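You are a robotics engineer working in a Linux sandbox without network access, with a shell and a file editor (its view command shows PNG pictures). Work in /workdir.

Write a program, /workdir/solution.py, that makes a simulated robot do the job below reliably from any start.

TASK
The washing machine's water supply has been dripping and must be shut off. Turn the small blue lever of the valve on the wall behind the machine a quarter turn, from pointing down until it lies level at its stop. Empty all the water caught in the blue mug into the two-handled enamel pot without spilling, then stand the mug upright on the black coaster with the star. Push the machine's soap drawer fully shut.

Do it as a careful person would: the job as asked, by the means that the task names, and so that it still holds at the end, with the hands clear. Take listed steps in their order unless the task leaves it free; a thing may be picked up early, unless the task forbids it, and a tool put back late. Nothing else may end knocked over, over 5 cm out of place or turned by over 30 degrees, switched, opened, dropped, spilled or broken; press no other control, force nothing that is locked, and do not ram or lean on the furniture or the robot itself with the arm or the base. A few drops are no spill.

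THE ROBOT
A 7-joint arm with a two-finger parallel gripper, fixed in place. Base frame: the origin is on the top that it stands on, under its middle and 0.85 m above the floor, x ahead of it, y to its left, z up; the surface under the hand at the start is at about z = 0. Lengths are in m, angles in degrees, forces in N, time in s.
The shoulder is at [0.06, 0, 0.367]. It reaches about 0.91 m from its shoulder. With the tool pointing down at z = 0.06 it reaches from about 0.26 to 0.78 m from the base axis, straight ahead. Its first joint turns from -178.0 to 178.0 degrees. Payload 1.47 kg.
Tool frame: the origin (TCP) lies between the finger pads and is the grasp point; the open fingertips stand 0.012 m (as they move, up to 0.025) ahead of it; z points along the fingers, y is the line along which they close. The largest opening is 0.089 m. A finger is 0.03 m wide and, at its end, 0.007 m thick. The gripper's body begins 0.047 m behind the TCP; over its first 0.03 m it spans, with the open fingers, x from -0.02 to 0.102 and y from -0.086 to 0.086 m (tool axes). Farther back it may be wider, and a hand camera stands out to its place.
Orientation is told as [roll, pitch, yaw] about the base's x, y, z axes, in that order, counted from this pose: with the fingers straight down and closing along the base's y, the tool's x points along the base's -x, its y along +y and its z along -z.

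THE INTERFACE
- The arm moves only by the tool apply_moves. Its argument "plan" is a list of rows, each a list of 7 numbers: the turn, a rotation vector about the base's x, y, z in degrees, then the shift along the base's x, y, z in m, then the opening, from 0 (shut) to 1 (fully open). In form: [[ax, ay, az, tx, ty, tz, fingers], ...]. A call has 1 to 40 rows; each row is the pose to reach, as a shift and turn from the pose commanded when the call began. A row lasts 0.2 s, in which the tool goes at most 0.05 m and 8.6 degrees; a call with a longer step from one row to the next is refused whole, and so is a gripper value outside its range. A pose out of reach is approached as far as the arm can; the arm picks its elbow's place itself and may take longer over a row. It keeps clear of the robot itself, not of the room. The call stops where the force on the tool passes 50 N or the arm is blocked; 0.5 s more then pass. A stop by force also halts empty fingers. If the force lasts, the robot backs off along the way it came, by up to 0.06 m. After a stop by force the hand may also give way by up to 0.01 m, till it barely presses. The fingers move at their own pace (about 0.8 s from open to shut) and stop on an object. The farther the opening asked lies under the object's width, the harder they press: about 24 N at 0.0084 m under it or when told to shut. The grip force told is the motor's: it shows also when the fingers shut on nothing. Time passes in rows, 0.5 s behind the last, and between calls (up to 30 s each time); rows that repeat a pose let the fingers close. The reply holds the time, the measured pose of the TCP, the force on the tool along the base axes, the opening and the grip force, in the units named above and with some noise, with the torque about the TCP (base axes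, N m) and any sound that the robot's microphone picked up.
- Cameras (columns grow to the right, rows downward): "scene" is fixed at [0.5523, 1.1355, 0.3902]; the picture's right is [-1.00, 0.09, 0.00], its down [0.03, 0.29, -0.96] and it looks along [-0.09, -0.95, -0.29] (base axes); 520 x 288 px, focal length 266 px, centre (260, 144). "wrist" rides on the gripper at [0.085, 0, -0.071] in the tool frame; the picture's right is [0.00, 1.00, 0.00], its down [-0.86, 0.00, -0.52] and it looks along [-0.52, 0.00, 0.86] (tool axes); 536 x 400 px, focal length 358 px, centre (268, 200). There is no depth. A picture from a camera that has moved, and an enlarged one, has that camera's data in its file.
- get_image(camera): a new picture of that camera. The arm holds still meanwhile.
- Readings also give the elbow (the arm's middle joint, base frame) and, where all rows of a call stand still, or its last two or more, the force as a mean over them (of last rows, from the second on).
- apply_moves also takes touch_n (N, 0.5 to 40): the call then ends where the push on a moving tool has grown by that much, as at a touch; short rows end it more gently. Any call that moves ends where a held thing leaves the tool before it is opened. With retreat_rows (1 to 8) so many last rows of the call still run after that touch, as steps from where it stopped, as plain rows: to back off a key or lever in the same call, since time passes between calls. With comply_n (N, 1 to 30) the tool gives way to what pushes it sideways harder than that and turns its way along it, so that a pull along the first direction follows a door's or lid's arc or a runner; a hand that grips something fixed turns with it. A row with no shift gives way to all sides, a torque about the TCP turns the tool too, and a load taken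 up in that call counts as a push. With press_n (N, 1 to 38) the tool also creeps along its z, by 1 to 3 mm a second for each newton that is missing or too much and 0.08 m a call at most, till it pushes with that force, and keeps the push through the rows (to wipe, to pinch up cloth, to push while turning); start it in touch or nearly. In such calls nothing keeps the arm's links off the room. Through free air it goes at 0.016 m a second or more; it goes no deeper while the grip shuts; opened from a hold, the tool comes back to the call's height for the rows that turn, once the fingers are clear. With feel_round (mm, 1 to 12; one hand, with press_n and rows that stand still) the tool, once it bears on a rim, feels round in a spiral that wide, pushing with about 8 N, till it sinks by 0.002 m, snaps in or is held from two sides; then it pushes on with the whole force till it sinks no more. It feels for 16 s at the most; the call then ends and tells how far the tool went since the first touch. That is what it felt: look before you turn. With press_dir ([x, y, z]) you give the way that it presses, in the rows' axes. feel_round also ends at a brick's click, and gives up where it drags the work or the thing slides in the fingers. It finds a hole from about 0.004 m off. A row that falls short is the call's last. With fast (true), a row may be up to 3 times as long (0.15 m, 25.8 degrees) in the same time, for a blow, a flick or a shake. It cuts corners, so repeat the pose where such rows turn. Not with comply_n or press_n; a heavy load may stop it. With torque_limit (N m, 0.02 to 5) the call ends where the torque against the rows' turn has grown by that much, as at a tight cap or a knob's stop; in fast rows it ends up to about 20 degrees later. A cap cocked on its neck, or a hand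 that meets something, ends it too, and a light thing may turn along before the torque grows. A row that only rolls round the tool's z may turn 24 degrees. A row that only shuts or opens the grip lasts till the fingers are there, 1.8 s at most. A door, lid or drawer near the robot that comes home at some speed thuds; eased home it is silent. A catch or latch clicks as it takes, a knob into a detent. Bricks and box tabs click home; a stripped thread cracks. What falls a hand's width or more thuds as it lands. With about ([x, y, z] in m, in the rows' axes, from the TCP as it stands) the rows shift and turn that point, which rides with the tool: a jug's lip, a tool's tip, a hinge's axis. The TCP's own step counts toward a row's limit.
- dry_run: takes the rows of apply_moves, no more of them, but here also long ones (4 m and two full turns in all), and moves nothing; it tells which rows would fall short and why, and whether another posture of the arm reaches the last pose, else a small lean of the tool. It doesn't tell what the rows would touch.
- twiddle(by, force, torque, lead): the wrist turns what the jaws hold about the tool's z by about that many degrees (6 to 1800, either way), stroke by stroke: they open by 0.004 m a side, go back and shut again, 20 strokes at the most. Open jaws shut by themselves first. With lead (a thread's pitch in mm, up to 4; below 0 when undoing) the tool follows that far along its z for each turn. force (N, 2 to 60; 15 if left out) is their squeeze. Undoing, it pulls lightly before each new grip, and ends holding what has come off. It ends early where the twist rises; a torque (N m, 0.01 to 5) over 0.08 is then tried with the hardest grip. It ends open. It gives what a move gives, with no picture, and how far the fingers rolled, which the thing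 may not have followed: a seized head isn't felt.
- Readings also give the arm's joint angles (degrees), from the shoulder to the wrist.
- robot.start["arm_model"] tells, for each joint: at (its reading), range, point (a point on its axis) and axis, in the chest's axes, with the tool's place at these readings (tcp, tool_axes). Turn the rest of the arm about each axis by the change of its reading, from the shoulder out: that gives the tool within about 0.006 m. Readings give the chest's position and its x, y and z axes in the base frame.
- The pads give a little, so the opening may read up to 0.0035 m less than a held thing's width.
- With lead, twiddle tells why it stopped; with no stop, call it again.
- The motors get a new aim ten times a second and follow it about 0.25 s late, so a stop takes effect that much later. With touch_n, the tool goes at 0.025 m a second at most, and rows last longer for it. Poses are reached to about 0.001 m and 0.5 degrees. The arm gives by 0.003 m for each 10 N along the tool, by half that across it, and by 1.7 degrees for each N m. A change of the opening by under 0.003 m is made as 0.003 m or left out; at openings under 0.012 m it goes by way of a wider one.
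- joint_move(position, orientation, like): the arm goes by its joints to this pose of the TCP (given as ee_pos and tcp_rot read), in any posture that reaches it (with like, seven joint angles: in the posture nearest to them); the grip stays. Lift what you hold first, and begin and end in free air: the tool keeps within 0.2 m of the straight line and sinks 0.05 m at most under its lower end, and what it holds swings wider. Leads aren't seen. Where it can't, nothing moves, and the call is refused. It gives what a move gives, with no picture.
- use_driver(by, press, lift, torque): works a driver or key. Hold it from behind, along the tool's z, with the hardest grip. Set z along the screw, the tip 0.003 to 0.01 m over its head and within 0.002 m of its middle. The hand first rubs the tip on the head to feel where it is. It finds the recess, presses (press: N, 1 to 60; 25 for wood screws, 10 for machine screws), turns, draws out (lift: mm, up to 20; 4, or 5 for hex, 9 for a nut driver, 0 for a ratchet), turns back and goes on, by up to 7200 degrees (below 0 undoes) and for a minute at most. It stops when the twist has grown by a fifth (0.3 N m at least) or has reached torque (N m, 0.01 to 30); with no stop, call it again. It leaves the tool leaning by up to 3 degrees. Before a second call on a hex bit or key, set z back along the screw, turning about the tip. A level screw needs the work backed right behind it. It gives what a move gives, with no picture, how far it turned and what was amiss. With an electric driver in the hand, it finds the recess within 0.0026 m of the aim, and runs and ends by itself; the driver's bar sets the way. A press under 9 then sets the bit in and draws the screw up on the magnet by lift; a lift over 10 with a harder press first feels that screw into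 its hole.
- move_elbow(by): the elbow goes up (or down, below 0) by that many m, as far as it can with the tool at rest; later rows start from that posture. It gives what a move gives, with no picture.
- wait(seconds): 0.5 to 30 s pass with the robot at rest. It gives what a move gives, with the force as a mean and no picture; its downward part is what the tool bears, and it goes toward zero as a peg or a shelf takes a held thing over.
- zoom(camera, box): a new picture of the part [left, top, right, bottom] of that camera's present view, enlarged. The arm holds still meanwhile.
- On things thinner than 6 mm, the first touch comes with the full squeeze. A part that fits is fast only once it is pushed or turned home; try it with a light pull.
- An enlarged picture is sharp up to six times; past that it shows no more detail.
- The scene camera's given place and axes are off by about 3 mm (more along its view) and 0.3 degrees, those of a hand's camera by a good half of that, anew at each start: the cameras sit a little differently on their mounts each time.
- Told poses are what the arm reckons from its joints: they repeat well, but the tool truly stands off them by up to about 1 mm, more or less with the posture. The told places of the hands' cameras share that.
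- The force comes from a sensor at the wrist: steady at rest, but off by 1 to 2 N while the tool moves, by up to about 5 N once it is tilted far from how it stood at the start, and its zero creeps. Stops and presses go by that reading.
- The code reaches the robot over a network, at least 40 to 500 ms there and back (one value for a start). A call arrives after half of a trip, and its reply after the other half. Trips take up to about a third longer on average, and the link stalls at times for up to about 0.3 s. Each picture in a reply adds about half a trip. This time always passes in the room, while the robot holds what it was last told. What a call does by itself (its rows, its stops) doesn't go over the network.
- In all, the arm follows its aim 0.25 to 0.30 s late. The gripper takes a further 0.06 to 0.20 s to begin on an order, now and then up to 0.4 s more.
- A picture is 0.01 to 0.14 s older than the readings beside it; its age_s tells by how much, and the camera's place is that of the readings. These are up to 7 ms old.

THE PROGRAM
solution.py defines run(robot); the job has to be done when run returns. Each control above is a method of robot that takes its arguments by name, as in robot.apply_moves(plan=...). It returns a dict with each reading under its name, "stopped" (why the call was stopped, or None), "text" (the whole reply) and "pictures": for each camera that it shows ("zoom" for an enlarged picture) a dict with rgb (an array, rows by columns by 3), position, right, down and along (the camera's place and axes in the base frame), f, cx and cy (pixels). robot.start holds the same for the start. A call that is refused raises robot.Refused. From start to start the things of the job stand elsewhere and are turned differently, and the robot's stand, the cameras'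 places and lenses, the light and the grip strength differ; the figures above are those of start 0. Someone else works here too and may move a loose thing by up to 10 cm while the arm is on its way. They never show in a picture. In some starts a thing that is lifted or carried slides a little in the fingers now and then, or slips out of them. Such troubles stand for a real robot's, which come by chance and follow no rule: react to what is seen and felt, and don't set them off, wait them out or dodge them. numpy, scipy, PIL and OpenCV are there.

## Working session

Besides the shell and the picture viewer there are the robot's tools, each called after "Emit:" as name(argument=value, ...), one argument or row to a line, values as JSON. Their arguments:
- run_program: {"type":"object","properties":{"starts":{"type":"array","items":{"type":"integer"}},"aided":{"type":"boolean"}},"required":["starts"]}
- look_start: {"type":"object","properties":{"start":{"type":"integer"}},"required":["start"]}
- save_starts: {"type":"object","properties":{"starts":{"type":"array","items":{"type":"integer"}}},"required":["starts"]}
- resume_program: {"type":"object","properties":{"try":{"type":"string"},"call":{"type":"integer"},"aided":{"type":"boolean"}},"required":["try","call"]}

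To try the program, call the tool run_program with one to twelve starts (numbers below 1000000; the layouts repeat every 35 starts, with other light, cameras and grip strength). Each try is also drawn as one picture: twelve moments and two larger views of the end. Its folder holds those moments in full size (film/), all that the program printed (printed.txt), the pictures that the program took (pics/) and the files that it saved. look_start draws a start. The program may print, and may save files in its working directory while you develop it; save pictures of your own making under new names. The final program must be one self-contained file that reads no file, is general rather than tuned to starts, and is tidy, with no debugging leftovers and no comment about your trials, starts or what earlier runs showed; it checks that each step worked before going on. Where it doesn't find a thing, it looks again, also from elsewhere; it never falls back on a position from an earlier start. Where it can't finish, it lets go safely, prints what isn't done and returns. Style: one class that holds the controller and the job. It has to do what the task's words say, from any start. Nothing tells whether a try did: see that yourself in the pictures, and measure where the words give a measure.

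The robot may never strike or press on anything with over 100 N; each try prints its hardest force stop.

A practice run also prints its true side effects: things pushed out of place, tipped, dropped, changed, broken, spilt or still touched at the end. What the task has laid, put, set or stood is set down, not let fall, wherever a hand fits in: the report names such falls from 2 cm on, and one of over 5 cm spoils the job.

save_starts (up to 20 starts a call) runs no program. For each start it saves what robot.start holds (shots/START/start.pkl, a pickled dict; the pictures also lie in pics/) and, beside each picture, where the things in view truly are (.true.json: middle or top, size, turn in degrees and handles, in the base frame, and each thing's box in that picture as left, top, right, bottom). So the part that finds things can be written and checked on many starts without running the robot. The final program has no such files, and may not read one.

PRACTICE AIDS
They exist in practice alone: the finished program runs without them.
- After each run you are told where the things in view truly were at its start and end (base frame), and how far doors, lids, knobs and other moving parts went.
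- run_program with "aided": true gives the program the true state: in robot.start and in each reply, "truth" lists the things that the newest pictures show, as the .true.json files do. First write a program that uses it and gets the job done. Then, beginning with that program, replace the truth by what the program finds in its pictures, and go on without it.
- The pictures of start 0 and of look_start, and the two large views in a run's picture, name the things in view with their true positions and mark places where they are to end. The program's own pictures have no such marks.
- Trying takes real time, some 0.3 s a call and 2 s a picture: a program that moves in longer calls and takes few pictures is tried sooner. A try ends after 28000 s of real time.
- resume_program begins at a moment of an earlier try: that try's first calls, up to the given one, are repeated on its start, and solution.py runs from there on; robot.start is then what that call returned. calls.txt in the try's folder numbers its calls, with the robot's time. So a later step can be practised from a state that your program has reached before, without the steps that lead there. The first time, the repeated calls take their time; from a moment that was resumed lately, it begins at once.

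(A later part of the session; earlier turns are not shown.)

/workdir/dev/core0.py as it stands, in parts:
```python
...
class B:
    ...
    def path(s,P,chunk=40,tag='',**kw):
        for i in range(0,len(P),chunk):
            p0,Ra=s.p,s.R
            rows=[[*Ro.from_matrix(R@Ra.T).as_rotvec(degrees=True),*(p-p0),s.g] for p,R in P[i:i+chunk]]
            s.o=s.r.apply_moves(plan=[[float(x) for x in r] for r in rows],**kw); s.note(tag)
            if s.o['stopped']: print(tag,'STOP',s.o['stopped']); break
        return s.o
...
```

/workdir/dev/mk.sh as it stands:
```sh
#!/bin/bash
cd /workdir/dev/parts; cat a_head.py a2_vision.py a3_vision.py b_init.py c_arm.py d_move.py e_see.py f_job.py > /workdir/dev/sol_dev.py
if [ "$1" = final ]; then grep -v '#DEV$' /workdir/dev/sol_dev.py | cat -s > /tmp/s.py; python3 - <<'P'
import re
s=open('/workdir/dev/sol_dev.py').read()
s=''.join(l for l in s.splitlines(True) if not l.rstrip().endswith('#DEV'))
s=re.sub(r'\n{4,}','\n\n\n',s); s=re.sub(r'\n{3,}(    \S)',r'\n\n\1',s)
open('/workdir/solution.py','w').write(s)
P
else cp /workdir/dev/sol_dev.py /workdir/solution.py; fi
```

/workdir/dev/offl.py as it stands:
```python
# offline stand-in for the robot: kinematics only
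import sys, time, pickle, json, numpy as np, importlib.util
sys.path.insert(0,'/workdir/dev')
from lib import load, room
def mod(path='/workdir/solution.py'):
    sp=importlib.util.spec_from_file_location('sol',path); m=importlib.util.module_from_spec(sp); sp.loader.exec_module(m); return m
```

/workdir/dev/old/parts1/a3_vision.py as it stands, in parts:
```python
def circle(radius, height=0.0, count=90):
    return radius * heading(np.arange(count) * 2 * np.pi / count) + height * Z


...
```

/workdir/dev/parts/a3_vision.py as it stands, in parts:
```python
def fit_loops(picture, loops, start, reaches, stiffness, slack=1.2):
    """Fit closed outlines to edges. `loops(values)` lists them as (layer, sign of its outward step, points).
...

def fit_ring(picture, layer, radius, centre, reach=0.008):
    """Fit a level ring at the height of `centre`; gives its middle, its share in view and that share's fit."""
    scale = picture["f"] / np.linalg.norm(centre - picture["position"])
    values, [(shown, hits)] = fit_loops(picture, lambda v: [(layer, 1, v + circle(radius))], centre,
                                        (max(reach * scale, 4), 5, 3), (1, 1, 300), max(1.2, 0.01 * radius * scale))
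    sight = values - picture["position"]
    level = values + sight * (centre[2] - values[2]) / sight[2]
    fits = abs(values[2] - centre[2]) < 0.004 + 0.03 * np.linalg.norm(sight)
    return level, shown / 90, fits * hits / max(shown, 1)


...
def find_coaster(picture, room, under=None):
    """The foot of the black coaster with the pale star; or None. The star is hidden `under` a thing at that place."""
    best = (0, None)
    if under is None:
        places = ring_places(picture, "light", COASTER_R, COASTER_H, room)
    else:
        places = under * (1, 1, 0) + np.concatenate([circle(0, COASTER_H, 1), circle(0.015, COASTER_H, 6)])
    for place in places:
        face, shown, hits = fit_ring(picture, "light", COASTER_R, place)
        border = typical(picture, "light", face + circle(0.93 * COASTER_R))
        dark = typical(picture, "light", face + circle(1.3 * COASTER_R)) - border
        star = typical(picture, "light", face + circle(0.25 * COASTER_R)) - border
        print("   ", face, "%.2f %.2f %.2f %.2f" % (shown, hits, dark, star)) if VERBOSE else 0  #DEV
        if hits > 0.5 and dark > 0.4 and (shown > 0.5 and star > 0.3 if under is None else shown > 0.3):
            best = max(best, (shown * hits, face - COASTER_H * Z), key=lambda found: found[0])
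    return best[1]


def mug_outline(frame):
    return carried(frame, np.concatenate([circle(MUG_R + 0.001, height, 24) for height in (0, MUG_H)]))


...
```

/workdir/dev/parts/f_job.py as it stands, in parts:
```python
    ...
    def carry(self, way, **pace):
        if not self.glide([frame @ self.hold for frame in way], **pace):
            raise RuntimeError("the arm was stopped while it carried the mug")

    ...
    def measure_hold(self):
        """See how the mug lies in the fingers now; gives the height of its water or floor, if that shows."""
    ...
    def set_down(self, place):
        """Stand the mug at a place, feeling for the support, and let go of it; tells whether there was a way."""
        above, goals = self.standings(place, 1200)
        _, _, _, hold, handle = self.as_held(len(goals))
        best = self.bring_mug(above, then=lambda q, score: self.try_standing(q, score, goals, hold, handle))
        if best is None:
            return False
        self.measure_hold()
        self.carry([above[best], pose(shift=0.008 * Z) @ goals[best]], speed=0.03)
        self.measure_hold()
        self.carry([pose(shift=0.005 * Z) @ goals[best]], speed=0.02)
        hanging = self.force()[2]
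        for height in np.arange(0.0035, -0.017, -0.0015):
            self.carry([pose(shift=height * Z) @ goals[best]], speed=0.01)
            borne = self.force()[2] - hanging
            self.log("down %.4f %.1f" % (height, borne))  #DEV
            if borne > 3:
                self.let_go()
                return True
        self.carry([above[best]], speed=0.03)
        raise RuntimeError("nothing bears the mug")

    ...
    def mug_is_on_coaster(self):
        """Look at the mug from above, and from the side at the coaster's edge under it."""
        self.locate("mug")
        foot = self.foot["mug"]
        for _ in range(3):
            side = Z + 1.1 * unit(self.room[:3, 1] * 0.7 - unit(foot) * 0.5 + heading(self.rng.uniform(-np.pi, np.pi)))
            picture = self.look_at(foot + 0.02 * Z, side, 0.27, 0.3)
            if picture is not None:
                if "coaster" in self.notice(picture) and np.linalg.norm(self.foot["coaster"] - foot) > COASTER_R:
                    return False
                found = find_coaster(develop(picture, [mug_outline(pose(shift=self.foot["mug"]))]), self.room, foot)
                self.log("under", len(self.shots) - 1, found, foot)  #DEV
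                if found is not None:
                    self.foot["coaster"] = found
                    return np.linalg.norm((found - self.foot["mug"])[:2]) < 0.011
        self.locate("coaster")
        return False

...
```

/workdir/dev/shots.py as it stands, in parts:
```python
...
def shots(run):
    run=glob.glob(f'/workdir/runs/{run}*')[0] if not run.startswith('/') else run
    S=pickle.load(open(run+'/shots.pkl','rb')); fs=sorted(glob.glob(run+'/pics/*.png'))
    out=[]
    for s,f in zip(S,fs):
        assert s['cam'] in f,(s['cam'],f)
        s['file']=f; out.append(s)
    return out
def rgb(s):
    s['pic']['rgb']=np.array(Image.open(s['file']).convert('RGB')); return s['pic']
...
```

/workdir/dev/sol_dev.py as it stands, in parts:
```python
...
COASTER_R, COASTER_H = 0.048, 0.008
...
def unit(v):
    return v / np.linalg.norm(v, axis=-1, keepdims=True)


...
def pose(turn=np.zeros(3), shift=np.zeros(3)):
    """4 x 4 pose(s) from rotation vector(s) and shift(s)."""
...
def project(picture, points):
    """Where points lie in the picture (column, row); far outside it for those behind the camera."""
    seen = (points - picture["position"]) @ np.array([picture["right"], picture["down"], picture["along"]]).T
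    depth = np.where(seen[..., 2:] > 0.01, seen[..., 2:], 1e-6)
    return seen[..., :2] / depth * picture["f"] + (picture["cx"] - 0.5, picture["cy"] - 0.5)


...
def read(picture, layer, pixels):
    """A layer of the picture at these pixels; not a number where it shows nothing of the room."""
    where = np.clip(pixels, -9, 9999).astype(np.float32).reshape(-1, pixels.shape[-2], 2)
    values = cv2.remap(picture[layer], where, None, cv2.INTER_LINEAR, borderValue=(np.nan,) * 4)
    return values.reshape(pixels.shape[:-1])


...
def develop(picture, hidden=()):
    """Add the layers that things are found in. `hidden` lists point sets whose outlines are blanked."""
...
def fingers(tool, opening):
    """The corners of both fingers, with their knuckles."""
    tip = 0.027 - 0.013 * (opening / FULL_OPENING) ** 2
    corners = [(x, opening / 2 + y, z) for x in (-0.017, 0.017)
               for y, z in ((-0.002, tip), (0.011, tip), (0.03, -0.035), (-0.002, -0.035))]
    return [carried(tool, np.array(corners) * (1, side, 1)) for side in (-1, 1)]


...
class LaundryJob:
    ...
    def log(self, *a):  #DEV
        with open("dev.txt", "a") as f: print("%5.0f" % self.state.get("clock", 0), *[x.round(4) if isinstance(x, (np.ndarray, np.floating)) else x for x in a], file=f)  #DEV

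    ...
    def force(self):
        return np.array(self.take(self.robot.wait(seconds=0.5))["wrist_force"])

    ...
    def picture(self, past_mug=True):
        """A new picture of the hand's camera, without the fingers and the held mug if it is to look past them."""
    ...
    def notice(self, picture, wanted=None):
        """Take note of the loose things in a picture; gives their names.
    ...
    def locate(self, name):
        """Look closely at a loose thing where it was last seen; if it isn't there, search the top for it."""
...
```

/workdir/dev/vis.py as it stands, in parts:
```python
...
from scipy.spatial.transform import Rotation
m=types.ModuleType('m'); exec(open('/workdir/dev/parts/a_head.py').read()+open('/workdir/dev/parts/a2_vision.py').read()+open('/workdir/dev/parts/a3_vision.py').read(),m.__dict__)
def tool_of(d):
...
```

Emit:
run_program(
  starts=[12,32,33,18],
  aided=true,
)

```text
start 12: the program ran to its end; ended at 251 s after 130 calls; force stops 0; side effects: none; picture: runs/012_start12/film.png
truly, at the start (base frame, m): washer stop valve lever middle [0.68, -0.441, 0.226], turned to 0.0 degrees (shut 0.0, open 90.0); mug middle [0.348, 0.023, 0.048], turned -91.0 degrees; enamel dye pot middle [0.742, -0.11, 0.05], turned -178.0 degrees; powdered coaster middle [0.699, -0.426, 0.004], turned -9.0 degrees; washing machine soap drawer middle [0.736, 0.103, -0.08], slid to 0.1 (shut 0.0, open 0.2); small spray bottle middle [0.22, -0.38, 0.662], turned -180.0 degrees; laundry detergent middle [0.46, -0.38, 0.692], turned -180.0 degrees; washing machine plug middle [0.37, -0.481, 0.243], turned 180.0 degrees; powdered coaster middle [0.446, -0.3, 0.004], turned -90.0 degrees
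truly, at the end (base frame, m): washer stop valve lever middle [0.704, -0.441, 0.25], turned to 90.0 degrees (shut 0.0, open 90.0); mug middle [0.716, -0.433, 0.056], turned -21.0 degrees; enamel dye pot middle [0.742, -0.11, 0.05], turned -178.0 degrees; powdered coaster middle [0.699, -0.426, 0.004], turned -9.0 degrees; washing machine soap drawer middle [0.736, 0.003, -0.08], slid to 0.0 (shut 0.0, open 0.2); powdered coaster middle [0.446, -0.3, 0.004], turned -90.0 degrees; washing machine cord middle [0.394, -0.484, 0.062]; laundry detergent middle [0.46, -0.38, 0.692], turned -180.0 degrees
truly, parts that move: washer stop valve lever turns from 0 (shut) to 90 (open) degrees: 0 at the start, 0 to 90 on the way, 90 at the end; washing machine soap drawer slides from 0 (shut) to 200 (open) mm: 100 at the start, -0 to 100 on the way, 0 at the end; washing machine program dial turns from 0 (shut) to 315 (open) degrees: -0 at the start, -0 to -0 on the way, -0 at the end; tumble dryer water tank slides from 0 (shut) to 200 (open) mm: 0 at the start, 0 to 0 on the way, 0 at the end; washing machine power button slides from 0 (shut) to 2 (open) mm: -0 at the start, -0 to -0 on the way, -0 at the end; washing machine start button slides from 0 (shut) to 2 (open) mm: -0 at the start, -0 to -0 on the way, -0 at the end; washing machine door turns from 0 (shut) to 130 (open) degrees: 0 at the start, 0 to 0 on the way, 0 at the end
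Done.

start 32: the program ran to its end; ended at 237 s after 131 calls; force stops 0; side effects: none; picture: runs/012_start32/film.png
truly, at the start (base frame, m): washer stop valve lever middle [0.758, 0.133, 0.226], turned to 0.0 degrees (shut 0.0, open 90.0); mug middle [0.201, 0.196, 0.048], turned 173.0 degrees; enamel dye pot middle [0.402, 0.353, 0.05], turned -42.0 degrees; powdered coaster middle [0.706, 0.116, 0.004], turned -160.0 degrees; washing machine soap drawer middle [0.412, 0.557, -0.08], slid to 0.1 (shut 0.0, open 0.2)
truly, at the end (base frame, m): washer stop valve lever middle [0.775, 0.15, 0.25], turned to 90.0 degrees (shut 0.0, open 90.0); mug middle [0.696, 0.1, 0.056], turned -125.0 degrees; enamel dye pot middle [0.402, 0.353, 0.05], turned -42.0 degrees; powdered coaster middle [0.706, 0.116, 0.004], turned -160.0 degrees; washing machine soap drawer middle [0.483, 0.487, -0.08], slid to 0.0 (shut 0.0, open 0.2); washing machine plug middle [0.566, -0.114, 0.243], turned -135.0 degrees; powdered coaster middle [0.473, 0.049, 0.004], turned -45.0 degrees; laundry detergent middle [0.728, 0.191, 0.692], turned -135.0 degrees; laundry detergent middle [0.559, 0.021, 0.692], turned -135.0 degrees
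truly, parts that move: washer stop valve lever turns from 0 (shut) to 90 (open) degrees: 0 at the start, 0 to 90 on the way, 90 at the end; washing machine soap drawer slides from 0 (shut) to 200 (open) mm: 100 at the start, -0 to 100 on the way, 0 at the end; washing machine program dial turns from 0 (shut) to 315 (open) degrees: -0 at the start, -0 to -0 on the way, -0 at the end; tumble dryer water tank slides from 0 (shut) to 200 (open) mm: 0 at the start, 0 to 0 on the way, 0 at the end; washing machine power button slides from 0 (shut) to 2 (open) mm: -0 at the start, -0 to -0 on the way, -0 at the end; washing machine door turns from 0 (shut) to 130 (open) degrees: 0 at the start, 0 to 0 on the way, 0 at the end
Done.

start 33: the program ran to its end; ended at 248 s after 142 calls; force stops 0; side effects: none; picture: runs/012_start33/film.png
truly, at the start (base frame, m): washer stop valve lever middle [0.687, 0.133, 0.226], turned to 0.0 degrees (shut 0.0, open 90.0); mug middle [0.183, 0.237, 0.048], turned 58.0 degrees; enamel dye pot middle [0.523, 0.398, 0.05], turned 44.0 degrees; powdered coaster middle [0.457, 0.06, 0.004], turned -15.0 degrees; washing machine soap drawer middle [0.341, 0.557, -0.08], slid to 0.1 (shut 0.0, open 0.2); powdered coaster middle [0.322, 0.018, 0.004], turned -45.0 degrees; tumble dryer water tank middle [-0.066, 0.05, -0.082], slid to 0.0 (shut 0.0, open 0.2); green cotton piece middle [-0.085, -0.198, 0.001], its own corners [[-0.354, -0.184, 0.001], [-0.071, -0.467, 0.001], [0.184, -0.212, 0.001], [-0.099, 0.071, 0.001]], 100% lying open; washing machine plug middle [0.495, -0.114, 0.243], turned -135.0 degrees; tumble dryer plug middle [0.248, -0.361, 0.243], turned -135.0 degrees; washing machine cord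 middle [0.514, -0.099, 0.062]; tumble dryer cord middle [0.267, -0.346, 0.062]
truly, at the end (base frame, m): washer stop valve lever middle [0.704, 0.15, 0.25], turned to 90.0 degrees (shut 0.0, open 90.0); mug middle [0.445, 0.074, 0.056], turned 137.0 degrees; enamel dye pot middle [0.523, 0.398, 0.05], turned 44.0 degrees; powdered coaster middle [0.458, 0.06, 0.004], turned -15.0 degrees; washing machine soap drawer middle [0.412, 0.487, -0.08], slid to 0.0 (shut 0.0, open 0.2); washing machine plug middle [0.495, -0.114, 0.243], turned -135.0 degrees; laundry detergent middle [0.658, 0.191, 0.692], turned -135.0 degrees; powdered coaster middle [0.322, 0.018, 0.004], turned -45.0 degrees
truly, parts that move: washer stop valve lever turns from 0 (shut) to 90 (open) degrees: 0 at the start, 0 to 90 on the way, 90 at the end; washing machine soap drawer slides from 0 (shut) to 200 (open) mm: 100 at the start, -0 to 100 on the way, 0 at the end; tumble dryer water tank slides from 0 (shut) to 200 (open) mm: 0 at the start, 0 to 0 on the way, 0 at the end; washing machine program dial turns from 0 (shut) to 315 (open) degrees: -0 at the start, -0 to -0 on the way, -0 at the end; washing machine power button slides from 0 (shut) to 2 (open) mm: -0 at the start, -0 to -0 on the way, -0 at the end; washing machine door turns from 0 (shut) to 130 (open) degrees: 0 at the start, 0 to 0 on the way, 0 at the end
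Done.

start 18: the program ran to its end; ended at 249 s after 129 calls; force stops 0; side effects: none; picture: runs/012_start18/film.png
truly, at the start (base frame, m): washer stop valve lever middle [0.722, 0.098, 0.226], turned to 0.0 degrees (shut 0.0, open 90.0); mug middle [0.435, 0.251, 0.048], turned 144.0 degrees; enamel dye pot middle [0.544, 0.374, 0.05], turned -45.0 degrees; powdered coaster middle [0.327, 0.093, 0.004], turned -18.0 degrees; washing machine soap drawer middle [0.376, 0.522, -0.08], slid to 0.1 (shut 0.0, open 0.2)
truly, at the end (base frame, m): washer stop valve lever middle [0.739, 0.115, 0.25], turned to 90.0 degrees (shut 0.0, open 90.0); mug middle [0.344, 0.098, 0.056], turned 14.0 degrees; enamel dye pot middle [0.544, 0.374, 0.05], turned -45.0 degrees; powdered coaster middle [0.327, 0.093, 0.004], turned -18.0 degrees; washing machine soap drawer middle [0.447, 0.452, -0.08], slid to 0.0 (shut 0.0, open 0.2); powdered coaster middle [0.452, 0.028, 0.004], turned -45.0 degrees; washing machine plug middle [0.531, -0.149, 0.243], turned -135.0 degrees; laundry detergent middle [0.693, 0.156, 0.692], turned -135.0 degrees
truly, parts that move: washer stop valve lever turns from 0 (shut) to 90 (open) degrees: 0 at the start, 0 to 90 on the way, 90 at the end; washing machine soap drawer slides from 0 (shut) to 200 (open) mm: 100 at the start, -0 to 100 on the way, 0 at the end; washing machine program dial turns from 0 (shut) to 315 (open) degrees: -0 at the start, -0 to -0 on the way, -0 at the end; tumble dryer water tank slides from 0 (shut) to 200 (open) mm: 0 at the start, 0 to 0 on the way, 0 at the end; washing machine power button slides from 0 (shut) to 2 (open) mm: -0 at the start, -0 to -0 on the way, -0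 at the end; washing machine door turns from 0 (shut) to 130 (open) degrees: 0 at the start, 0 to 0 on the way, 0 at the end
Done.
```

```bash
cd /workdir && cat > dev/lg.sh <<'E'
#!/bin/bash
# brief log of runs
for d in /workdir/runs/$1*; do echo "== $(basename $d)"; grep -E "${2:-TROUBLE|MOVED|STOP|no way|refused|pitch|hold|gripped|between|under|pour plan|carry}" $d/dev.txt | cut -c1-150; done
E
chmod +x dev/lg.sh; dev/lg.sh 012; dev/lg.sh 012 'told|lever'; cat /tmp/fake_all.txt | wc -l
```

```text
== 012_start12
   88 pitch 27.0 handle 46.0
   94 between [-0.0017 -0.0001  0.003 ]
   96 gripped 0.078 28.0
   98 hold 13 [-0.0018 -0.0003  0.0027] [-0.1  0.  -0. ] 0.0308 0.078
   98 pour plan 0.022 [0.41 0.17 0.45 0.01 1.   0.33 0.66 0.  ]
  106 hold 14 [ 0.0006  0.0013 -0.0003] [ 0.2 -0.5 -0. ] 0.029 0.078
  134 hold 17 [ 0.0021  0.0005 -0.0001] [ 0.1 -1.   0. ] 0.0075 0.078
  134 carry 43 0.0224
  141 carry 1 0.0085
  149 hold 19 [-0.0003  0.0003  0.0006] [-0. -0. -0.] 0.0083 0.078
  152 hold 20 [ 0.0006 -0.0003  0.0002] [0. 0. 0.] 0.0082 0.078
  172 under 22 [ 0.6987 -0.4242  0.    ] [ 0.7004 -0.4271  0.008 ]
  248 under 26 [ 0.703  -0.4193  0.    ] [ 0.7009 -0.4266  0.008 ]
== 012_start18
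   86 pitch 62.0 handle 153.0
   92 between [0.0005 0.0002 0.0003]
   94 gripped 0.078 27.8
   96 hold 13 [ 0.0017 -0.001  -0.    ] [-0.3 -1.1  0. ] None 0.078
   96 pour plan 0.0214 [0.98 0.46 0.1  0.93 0.4  0.64 0.94 0.07]
  104 hold 14 [-0.0022  0.0003  0.0004] [-0.1  1.2  0. ] 0.0272 0.078
  129 hold 16 [0.0002 0.0001 0.0003] [-0.1  0.4 -0. ] 0.006 0.0775
  129 carry 113 0.0218
  136 carry 218 0.02
  145 hold 18 [ 0.0024 -0.     -0.0002] [ 0.1 -0.5  0. ] 0.0076 0.0775
  148 hold 19 [0.     0.0002 0.    ] [ 0.  0. -0.] 0.0076 0.0775
  177 under 21 [0.3238 0.0964 0.    ] [0.3263 0.0933 0.008 ]
  243 under 25 [0.324  0.0965 0.    ] [0.3257 0.0931 0.008 ]
== 012_start32
   73 pitch 46.0 handle -44.0
   78 between [-0.0011  0.0004  0.0056]
   80 gripped 0.0788 27.4
   82 hold 13 [-0.0005  0.0001  0.0052] [-0.1 -0.4 -0. ] 0.0298 0.0788
   82 pour plan 0.0186 [0.7  0.   0.66 0.8  0.07 0.41 0.64 0.15]
   89 hold 14 [0.0015 0.0001 0.0002] [-0.  -0.1  0. ] 0.0299 0.0788
   99 carry 11 0.0218
  103 pour plan 0.022 [0.69 0.04 0.58 0.6  0.08 0.49 0.63 0.19]
  108 hold 18 [-0.0001 -0.0003 -0.0004] [-0.   0.1 -0. ] 0.0289 0.0788
  137 hold 21 [-0.0001  0.      0.0002] [0.1 0.1 0. ] 0.0062 0.0788
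  137 carry 125 0.022
  143 carry 1 0.0084
  150 hold 23 [-0.0006  0.0005 -0.0002] [0. 0. 0.] 0.0078 0.0788
  152 hold 24 [ 0.0003 -0.0001  0.0001] [ 0.  -0.1  0. ] 0.0071 0.0788
  168 under 26 [0.7027 0.1153 0.    ] [0.7072 0.1146 0.008 ]
  235 under 30 [0.7061 0.1181 0.    ] [0.7081 0.1139 0.008 ]
== 012_start33
   94 pitch 50.0 handle -157.0
  100 between [ 0.0004 -0.      0.0021]
  102 gripped 0.0776 21.7
  104 hold 13 [ 0.001  -0.0012  0.0018] [ 0.7 -0.1 -0. ] 0.0306 0.0776
  104 pour plan 0.022 [0.7  0.13 0.86 1.   0.   0.62 0.   0.42]
  113 hold 14 [0.0003 0.0006 0.0002] [-0.1  0.2 -0. ] 0.0129 0.0776
  146 hold 16 [0.     0.0008 0.0001] [ 0.  -0.1 -0. ] 0.0069 0.0776
  146 carry 93 0.0222
  152 carry 195 0.035
  158 hold 18 [-0.0003 -0.0005 -0.0001] [-0.  -0.1  0. ] 0.0076 0.0776
  160 hold 19 [ 0.0002  0.0002 -0.0002] [ 0.  -0.1 -0. ] 0.0077 0.0776
  180 under 21 [0.4579 0.0649 0.    ] [0.4566 0.0623 0.008 ]
  244 under 25 [0.4571 0.0619 0.    ] [0.457  0.0612 0.008 ]
== 012_start12
    9 lever 3 (array([ 0.6865, -0.4412,  0.2503]), np.float64(-0.2))
   11 lever 4 (array([ 0.6817, -0.4345,  0.2521]), np.float64(0.3))
   21 lever 5 (array([ 0.6819, -0.4356,  0.2498]), np.float64(0.0))
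   35 told 65.0 got 63.7 push 2.3 [0.0009 0.0001 0.0002]
   39 told 84.7 got 82.9 push 3.8 [0.0014 0.0001 0.0003]
   42 told 90.1 got 89.1 push 3.0 [ 0.0007 -0.0002  0.0001]
   45 told 93.1 got 89.1 push 9.0 [ 0.003  -0.0008  0.0005]
   52 lever 6 (array([ 0.6808, -0.4351,  0.2517]), np.float64(90.0))
   53 lever 7 (array([ 0.6805, -0.4352,  0.2515]), np.float64(90.1))
  250 lever 27 (array([ 0.6792, -0.4367,  0.248 ]), np.float64(90.0))
== 012_start18
   11 lever 3 (array([0.7249, 0.0981, 0.2495]), np.float64(0.1))
   14 lever 4 (array([0.7212, 0.1   , 0.2505]), np.float64(-0.1))
   23 lever 5 (array([0.7176, 0.0987, 0.2507]), np.float64(0.0))
   39 told 65.0 got 63.8 push 4.2 [0.0008 0.0014 0.0004]
   43 told 84.6 got 82.8 push 4.3 [0.0013 0.0003 0.0004]
   46 told 90.0 got 88.3 push 5.6 [0.0012 0.0005 0.0004]
   49 told 93.0 got 88.2 push 9.0 [ 0.0035 -0.0001  0.0005]
   56 lever 6 (array([0.7182, 0.1001, 0.2486]), np.float64(90.0))
   58 lever 7 (array([0.7197, 0.0994, 0.2484]), np.float64(90.1))
  248 lever 26 (array([0.7194, 0.0985, 0.2486]), np.float64(90.1))
== 012_start32
    8 lever 3 (array([0.7634, 0.1358, 0.2483]), np.float64(0.3))
   10 lever 4 (array([0.7518, 0.1373, 0.2509]), np.float64(0.4))
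   20 lever 5 (array([0.7542, 0.1401, 0.2523]), np.float64(0.2))
   34 told 65.1 got 61.5 push 3.4 [ 0.0026 -0.0006 -0.    ]
   38 told 86.5 got 84.9 push 2.9 [0.0012 0.0001 0.0009]
   40 told 90.3 got 85.5 push 3.7 [ 0.0035 -0.001   0.0004]
   47 lever 6 (array([0.7514, 0.138 , 0.2523]), np.float64(89.9))
   48 lever 7 (array([0.7529, 0.1372, 0.2509]), np.float64(89.9))
  237 lever 31 (array([0.7531, 0.1375, 0.2517]), np.float64(90.2))
== 012_start33
   12 lever 3 (array([0.6914, 0.1369, 0.2513]), np.float64(0.2))
   20 lever 4 (array([0.6854, 0.1383, 0.2499]), np.float64(0.1))
   27 lever 5 (array([0.6838, 0.1371, 0.253 ]), np.float64(0.4))
   41 told 65.1 got 58.7 push 6.2 [ 0.0045 -0.0015 -0.0008]
   46 told 88.5 got 83.4 push 2.7 [ 0.0036 -0.0015 -0.0006]
   48 told 93.5 got 85.5 push 11.0 [ 0.0056 -0.0017 -0.0001]
   51 told 96.9 got 85.3 push 16.3 [ 0.008  -0.0025 -0.0002]
   58 lever 6 (array([0.6818, 0.1361, 0.251 ]), np.float64(90.0))
   59 lever 7 (array([0.6831, 0.1352, 0.2494]), np.float64(90.0))
  247 lever 26 (array([0.6833, 0.1347, 0.2508]), np.float64(89.8))
110
```

```bash
cd /workdir && awk '{print}' /tmp/fake_all.txt | sed -E 's/ c[0-9]+ p[0-9]+//; s/P \[([0-9]+)[^]]*\]/P\1/; s/S \[([0-9]+)[^]]*\]/S\1/; s/ noway 0//' | grep -vE '^[0-9]+ Done\. [0-9]s jh0 G [0-9]+ P[0-9]+ S[0-9]+ pitch \[\([^)]*\)\] pour \[.0\.0(2|19|18)[0-9]*.\] carry( [0-9]+:0\.0(1[5-9]|[234][0-9]))*$' | cut -c1-260
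```

```text
6 ! the coaster is not to be seen standing on the machine Done. 7s jh0 G 195 P223 S398 pitch [(60, -49)] pour ['0.022'] carry 108:0.022 317:0.035
7 Done. 8s jh12 G 249 P165 S411 pitch [(21, -9)] pour ['0.022'] carry 22:0.022 0:-0.003 0:-0.014
12 Done. 22s jh0 G 248 P171 S2 pitch [(20, 43)] pour ['0.022'] carry 8:0.022 4:0.014
13 Done. 7s jh12 G 112 P180 S235 pitch [(51, 163)] pour ['0.022'] carry 58:0.022 0:-0.020 0:-0.024
16 Done. 7s jh7 G 20 P76 S144 pitch [(55, -156)] pour ['0.022'] carry 88:0.022 0:-1.000 0:-1.000
17 Done. 10s jh0 G 128 P111 S486 pitch [(50, -165)] pour ['0.022'] carry 85:0.022 261:0.035
21 ! the mug does not stand on the middle of the coaster Done. 6s jh0 G 192 P71 S286 pitch [(34, -45)] pour ['0.022'] carry 54:0.022 231:0.035
24 Done. 10s jh0 G 315 P89 S1034 pitch [(37, -42)] pour ['0.022'] carry 82:0.022 306:0.020
29 Done. 8s jh0 G 49 P366 S321 pitch [(52, -156)] pour ['0.022'] carry 108:0.022 38:0.010
32 Done. 21s jh0 G 145 P8 S74 pitch [(43, -41)] pour ['0.022'] carry 122:0.022 8:0.008
33 Done. 15s jh0 G 12 P3 S334 pitch [(50, -161)] pour ['0.022'] carry 80:0.022 205:0.035
40 ! the mug does not stand on the middle of the coaster Done. 7s jh0 G 140 P69 S222 pitch [(52, 177)] pour ['0.022'] carry 90:0.022 7:0.021
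52 Done. 22s jh0 G 250 P102 S5 pitch [(23, 49)] pour ['0.022'] carry 7:0.022 0:-1.000 1:0.009
55 Done. 6s jh0 G 170 P89 S297 pitch [(38, 21)] pour ['0.022'] carry 35:0.022 83:0.013
56 ! the coaster is not to be seen standing on the machine Done. 9s jh0 G 30 P96 S283 pitch [(50, -160)] pour ['0.022'] carry 105:0.022 4:0.020
58 ! the coaster is not to be seen standing on the machine Done. 8s jh0 G 97 P129 S647 pitch [(58, 148)] pour ['0.020'] carry 85:0.022 299:0.020
61 ! the mug does not stand on the middle of the coaster Done. 6s jh0 G 250 P93 S192 pitch [(39, -46)] pour ['0.022'] carry 60:0.022 33:0.012
63 ! the mug does not stand on the middle of the coaster Done. 8s jh0 G 142 P165 S420 pitch [(53, -160)] pour ['0.022'] carry 128:0.022 315:0.035
64 ! the mug does not stand on the middle of the coaster Done. 7s jh0 G 211 P37 S800 pitch [(47, -31)] pour ['0.022'] carry 130:0.022 413:0.020
69 Done. 6s jh0 G 136 P219 S370 pitch [(50, -166)] pour ['0.022'] carry 96:0.022 125:0.011
72 Done. 16s jh0 G 161 P1 S345 pitch [(48, -48)] pour ['0.022'] carry 106:0.022 102:0.026
73 Done. 15s jh0 G 14 P1 S375 pitch [(49, -159)] pour ['0.022'] carry 45:0.022 300:0.035
74 ! the mug does not stand on the middle of the coaster Done. 6s jh0 G 96 P34 S204 pitch [(49, -157)] pour ['0.022'] carry 99:0.022 1:0.010
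77 ! the coaster is not to be seen standing on the machine Done. 8s jh0 G 348 P14 S562 pitch [(23, -20)] pour ['0.022'] carry 35:0.022 306:0.020
83 ! the mug does not stand on the middle of the coaster Done. 5s jh0 G 261 P174 S151 pitch [(26, -25)] pour ['0.022'] carry 20:0.022 16:0.028
86 Done. 5s jh0 G 191 P183 S337 pitch [(57, -46)] pour ['0.022'] carry 127:0.022 0:-0.011 7:0.015
89 Done. 9s jh0 G 136 P97 S277 pitch [(52, 167)] pour ['0.022'] carry 79:0.022 2:0.011
92 Done. 21s jh0 G 307 P51 S5 pitch [(23, 49)] pour ['0.022'] carry 5:0.022 4:0.012
96 Done. 7s jh7 G 32 P226 S321 pitch [(56, -137)] pour ['0.022'] carry 94:0.022 0:-0.018 0:-0.008
97 Done. 5s jh0 G 96 P24 S338 pitch [(59, -31)] pour ['0.022'] carry 31:0.022 85:0.014
98 Done. 9s jh0 G 105 P112 S599 pitch [(34, 48)] pour ['0.022'] carry 0:-0.013 1:0.022 68:0.020
102 ! the coaster is not to be seen standing on the machine Done. 7s jh0 G 195 P67 S384 pitch [(33, 17)] pour ['0.022'] carry 56:0.022 141:0.030
109 Done. 8s jh21 G 43 P306 S270 pitch [(56, -155)] pour ['0.022'] carry 48:0.022 0:-0.003 0:-0.004
```

```bash
cd /workdir/dev && export OMP_NUM_THREADS=1; V=1 python3 -W ignore fake.py 6 | grep -A40 "pour plan" | cut -c1-140 | head -36;  V=1 python3 -W ignore fake.py 21 | grep -B8 -A3 "TROUBLE" | cut -c1-140
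```

```text
pour plan 0.022000005096197123 [0.66 0.   0.82 0.38 0.43 0.19 0.54 0.  ]
hold -1 [0. 0. 0.] [ 0. -0. -0.] None 0.078
notice -1 None pot [ 0.606 -0.053  0.   ] 70
hold -1 [0. 0. 0.] [ 0. -0. -0.] None 0.078
carry 108 0.022000005096197123
notice -1 None coaster [ 0.498 -0.313  0.   ] None
carry 317 0.03499997779726982
hold -1 [-5.55111512e-17  1.11022302e-16  0.00000000e+00] [-0.  0.  0.] None 0.078
hold -1 [0. 0. 0.] [-0.  0.  0.] None 0.078
down 0.0035 0.0
down 0.0020 0.0
down 0.0005 0.0
down -0.0010 5.0
at margin 0.040 of 118 [ 26.  31. -41. 111. -31.  55.  92.]
notice -1 mug mug [ 0.49927681 -0.31182331  0.008     ] -151
at margin 0.040 of 111 [  2.  34. -61. 151. 119.  78. 146.]
notice -1 None mug [ 0.49157857 -0.3087207   0.008     ] -151
under -1 [ 0.498 -0.313  0.   ] [ 0.49927681 -0.31182331  0.008     ]
at margin 0.040 of 359 [ 61.  56. -64.  80.  35.  87. 139.]
drawer -1 [ 0.186  0.375 -0.025]
at margin 0.040 of 794 [ 61.  79. -40.  62.  -4.  73. -23.]
push -0.012 0.0 N short 0.0120 False
push -0.006 0.0 N short 0.0060 False
push -0.003 0.0 N short 0.0030 False
push 0.000 0.0 N short -0.0000 False
push 0.003 0.0 N short -0.0030 False
push 0.006 0.0 N short -0.0060 False
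push 0.009 0.0 N short -0.0090 False
push 0.012 0.0 N short -0.0120 False
push 0.015 0.0 N short -0.0150 False
push 0.018 0.0 N short -0.0180 False
push 0.021 40.0 N short -0.0210 False
at margin 0.040 of 405 [ 51.  18. -39. 122.  43.  31. -85.]
drawer -1 None
at margin 0.040 of 102 [ 59.  34. -87. 131.  38.  33. -56.]
notice -1 mug mug [ 0.49927865 -0.31134772  0.008     ] -151
down -0.0010 0.0
down -0.0025 5.0
at margin 0.040 of 50 [ 47.  36. -12.  96. -39.  78. 156.]
notice -1 mug mug [0.59204588 0.08203348 0.008     ] -117
at margin 0.039 of 67 [ 59.  83. -81. 148. 127. 121. 121.]
MOVED mug [0.59204588 0.08203348 0.008     ] [0.5784907 0.0739859 0.008    ]
notice -1 None pot [0.684 0.351 0.   ] 83 mug [0.5784907 0.0739859 0.008    ] -117
under -1 [0.594 0.078 0.   ] [0.59204588 0.08203348 0.008     ]
TROUBLE RuntimeError('the mug does not stand on the middle of the coaster')
at margin 0.040 of 45 [ 86.  78. -87.  92.  37.  84. 129.]
MOVED mug [0.5784907 0.0739859 0.008    ] [0.59167664 0.08174975 0.008     ]
notice -1 mug mug [0.59167664 0.08174975 0.008     ] -117
```

```bash
cd /workdir/dev && export OMP_NUM_THREADS=1; V=1 python3 -W ignore fake.py 6 | grep -B12 "TROUBLE" | cut -c1-140; ./lg.sh 012 'down' | awk '/==/{printf "\n%s ",$2;next}{printf "%s:%s ",$3,$4}'; echo; cat > /tmp/c.py <<'P'
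import sys,glob; sys.path.insert(0,'/workdir/dev')
from vis import *
E={'top':[],'under':[]}
for run in glob.glob('/workdir/runs/01[02]_*'):
    S=SH.shots(run); c=np.array(S[1]['truth']['powdered coaster']['centre'])*[1,1,0]; R=S[-1]['room']
    for i,s in enumerate(S[2:],2):
        if 'coaster' not in s['foot']: continue
        on='mug' in s['foot'] and np.linalg.norm(s['foot']['mug']-c)<0.03
        hid=m.fingers(s['tool'],s['opening'])
        if s['hold'] is not None: hid.append(m.mug_outline(s['tool']@np.linalg.inv(s['hold'])))
        if on: hid.append(m.mug_outline(m.pose(shift=s['foot']['mug'])))
        u=m.project(s['pic'],c)
        if not (0<u[0]<536 and 0<u[1]<400): continue
        p=m.develop(SH.rgb(s),hid)
        f=m.find_coaster(p,R,s['foot']['mug'] if on else None)
        if f is not None:
            t=m.unit((p['position']-c)*[1,1,0]); e=f-c; el=np.degrees(np.arcsin(m.unit(p['position']-c)[2]))
            E['under' if on else 'top'].append((e@t*1e3,np.linalg.norm(e)*1e3,el))
for k,v in E.items(): v=np.array(v); print(k,len(v),'toward cam %.1f'%v[:,0].mean(),'mean %.1f max %.1f'%(v[:,1].mean(),v[:,1].max())); print(v[:,0].round(0),v[:,2].round(0))
P
python3 /tmp/c.py
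python3 - <<'P'
p='/workdir/dev/parts/a3_vision.py'; s=open(p).read()
s=s.replace('''def fit_ring(picture, layer, radius, centre, reach=0.008):
    """Fit a level ring at the height of `centre`; gives its middle, its share in view and that share's fit."""
    scale = picture["f"] / np.linalg.norm(centre - picture["position"])
    values, [(shown, hits)] = fit_loops(picture, lambda v: [(layer, 1, v + circle(radius))], centre,
                                        (max(reach * scale, 4), 5, 3), (1, 1, 300), max(1.2, 0.01 * radius * scale))
''','''def fit_ring(picture, layer, radius, centre, thickness=0.0):
    """Fit a level ring or disc at the height of `centre`; gives its middle, its share in view and that share's fit."""
    scale, ring = picture["f"] / np.linalg.norm(centre - picture["position"]), circle(radius)
    ring[:, 2] -= thickness * (ring @ (picture["position"] - centre) > radius ** 2)
    values, [(shown, hits)] = fit_loops(picture, lambda v: [(layer, 1, v + ring)], centre,
                                        (max(0.008 * scale, 4), 5, 3), (1, 1, 300), max(1.2, 0.01 * radius * scale))
''')
s=s.replace('''fit_ring(picture, "light", COASTER_R, place)''','''fit_ring(picture, "light", COASTER_R, place, COASTER_H)''')
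open(p,'w').write(s)
P
python3 /tmp/c.py
```

```text
at margin 0.040 of 226 [  89.   55. -108.  126.   25.   87.   65.]
notice -1 None
at margin 0.040 of 269 [ 72.  55. -92. 109.  18.  76.  77.]
notice -1 None pot [ 0.606 -0.053  0.   ] 70 mug [ 0.49820913 -0.31076871  0.008     ] -151
at margin 0.040 of 268 [ 64.  51. -91. 102.  39.  72.  52.]
notice -1 None pot [ 0.606 -0.053  0.   ] 70
at margin 0.040 of 286 [ 65.  98. -95. 100.  45.  66.  56.]
notice -1 None pot [ 0.606 -0.053  0.   ] 70 mug [ 0.5000638  -0.30966914  0.008     ] -151
at margin 0.040 of 202 [  73.   95. -101.  125.   38.   88.   90.]
notice -1 None
at margin 0.040 of 218 [ 80.  86. -98.  98.  34. 112.  83.]
notice -1 None
TROUBLE RuntimeError('the coaster is not to be seen standing on the machine')

012_start12 0.0035:0.1 0.0020:2.4 0.0005:6.2 
012_start18 0.0035:0.1 0.0020:0.1 0.0005:0.2 -0.0010:5.8 
012_start32 0.0035:5.9 
012_start33 0.0035:0.0 0.0020:0.0 0.0005:5.4 
top 20 toward cam 2.2 mean 2.7 max 5.2
[ 4. -0. -1.  2.  1.  0.  4.  4.  5.  0.  3.  2.  2.  3.  3.  3.  5.  0.  1.  1.] [44. 64. 56. 77. 57. 68. 37. 37. 37. 42. 55. 74. 66. 58. 58. 58. 57. 68. 56. 65.]
under 20 toward cam 2.2 mean 2.8 max 7.8
[ 2.  3.  0.  2.  0.  5.  1.  2. -0.  2. -0.  8.  2.  3.  0.  6.  0.  4. -1.  4.] [75. 51. 72. 55. 77. 58. 70. 59. 72. 62. 73. 51. 77. 58. 78. 45. 75. 48. 80. 49.]
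top 20 toward cam 0.1 mean 1.8 max 3.9
[ 1. -2. -2.  1. -0. -0. -0. -1. -0. -3.  1.  1.  1.  1.  1.  1.  4. -1. -1. -0.] [44. 64. 56. 77. 57. 68. 37. 37. 37. 42. 55. 74. 66. 58. 58. 58. 57. 68. 56. 65.]
under 20 toward cam -0.6 mean 1.7 max 3.3
[ 0. -1. -1. -2. -1.  2. -1. -1. -2. -1. -2.  3.  1. -0. -1. -1. -2. -1. -1. -1.] [75. 51. 72. 55. 77. 58. 70. 59. 72. 62. 73. 51. 77. 58. 78. 45. 75. 48. 80. 49.]
```

```bash
cd /workdir/dev && export OMP_NUM_THREADS=1; V=1 python3 -W ignore fake.py 6 | grep -A16 "drawer -1 None" | cut -c1-140
```

```text
drawer -1 None
at margin 0.040 of 102 [ 59.  34. -87. 131.  38.  33. -56.]
notice -1 mug mug [ 0.49927865 -0.31134772  0.008     ] -151
at margin 0.040 of 156 [ 85.  96. -50. 141. 132.   8.  66.]
MOVED mug [ 0.49927865 -0.31134772  0.008     ] [ 0.48645266 -0.30513666  0.008     ]
notice -1 None mug [ 0.48645266 -0.30513666  0.008     ] -151
under -1 [ 0.498 -0.313  0.   ] [ 0.49927865 -0.31134772  0.008     ]
at margin 0.040 of 153 [ 53.  89. -81. 112.  58.  57.  40.]
MOVED mug [ 0.48645266 -0.30513666  0.008     ] [ 0.4994994  -0.31166676  0.008     ]
notice -1 coaster mug [ 0.4994994  -0.31166676  0.008     ] -151
at margin 0.040 of 260 [  74.   86. -103.  111.   44.   83.   46.]
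notice -1 None pot [ 0.606 -0.053  0.   ] 70 mug [ 0.49858064 -0.31024022  0.008     ] -151
at margin 0.040 of 271 [  84.   78. -108.  121.   56.   77.   66.]
notice -1 None pot [ 0.606 -0.053  0.   ] 70
at margin 0.040 of 317 [ 70.  86. -89. 101.  27.  63.  76.]
notice -1 None pot [ 0.606 -0.053  0.   ] 70 mug [ 0.49956553 -0.30939334  0.008     ] -151
at margin 0.040 of 201 [ 90.  71. -92. 139.  18.  61.  75.]
```

```bash
cd /workdir/dev && python3 - <<'P'
p='parts/f_job.py'; s=open(p).read()
a=s.index('                if "coaster" in self.notice(picture) and np.linalg.norm(self.foot["coaster"] - foot) > COASTER_R:'); b=s.index('        self.locate("coaster")\n        return False')
s=s[:a]+'''                found = find_coaster(picture, self.room)
                if found is None:
                    found = find_coaster(develop(picture, [mug_outline(pose(shift=foot))]), self.room, foot)
                self.log("under", len(self.shots) - 1, found, foot)  #DEV
                if found is not None:
                    self.foot["coaster"] = found
                    return np.linalg.norm((found - foot)[:2]) < 0.011
'''+s[b:]
s=s.replace('''        self.carry([above[best], pose(shift=0.008 * Z) @ goals[best]], speed=0.03)
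        self.measure_hold()
        self.carry([pose(shift=0.005 * Z) @ goals[best]], speed=0.02)
        hanging = self.force()[2]
        for height in np.arange(0.0035, -0.017, -0.0015):
''','''        self.carry([above[best], pose(shift=0.012 * Z) @ goals[best]], speed=0.03)
        self.measure_hold()
        self.carry([pose(shift=0.008 * Z) @ goals[best]], speed=0.02)
        hanging = self.force()[2]
        for height in np.arange(0.006, -0.017, -0.0015):
''')
open(p,'w').write(s)
P
./mk.sh
```

```text
(no output)
```

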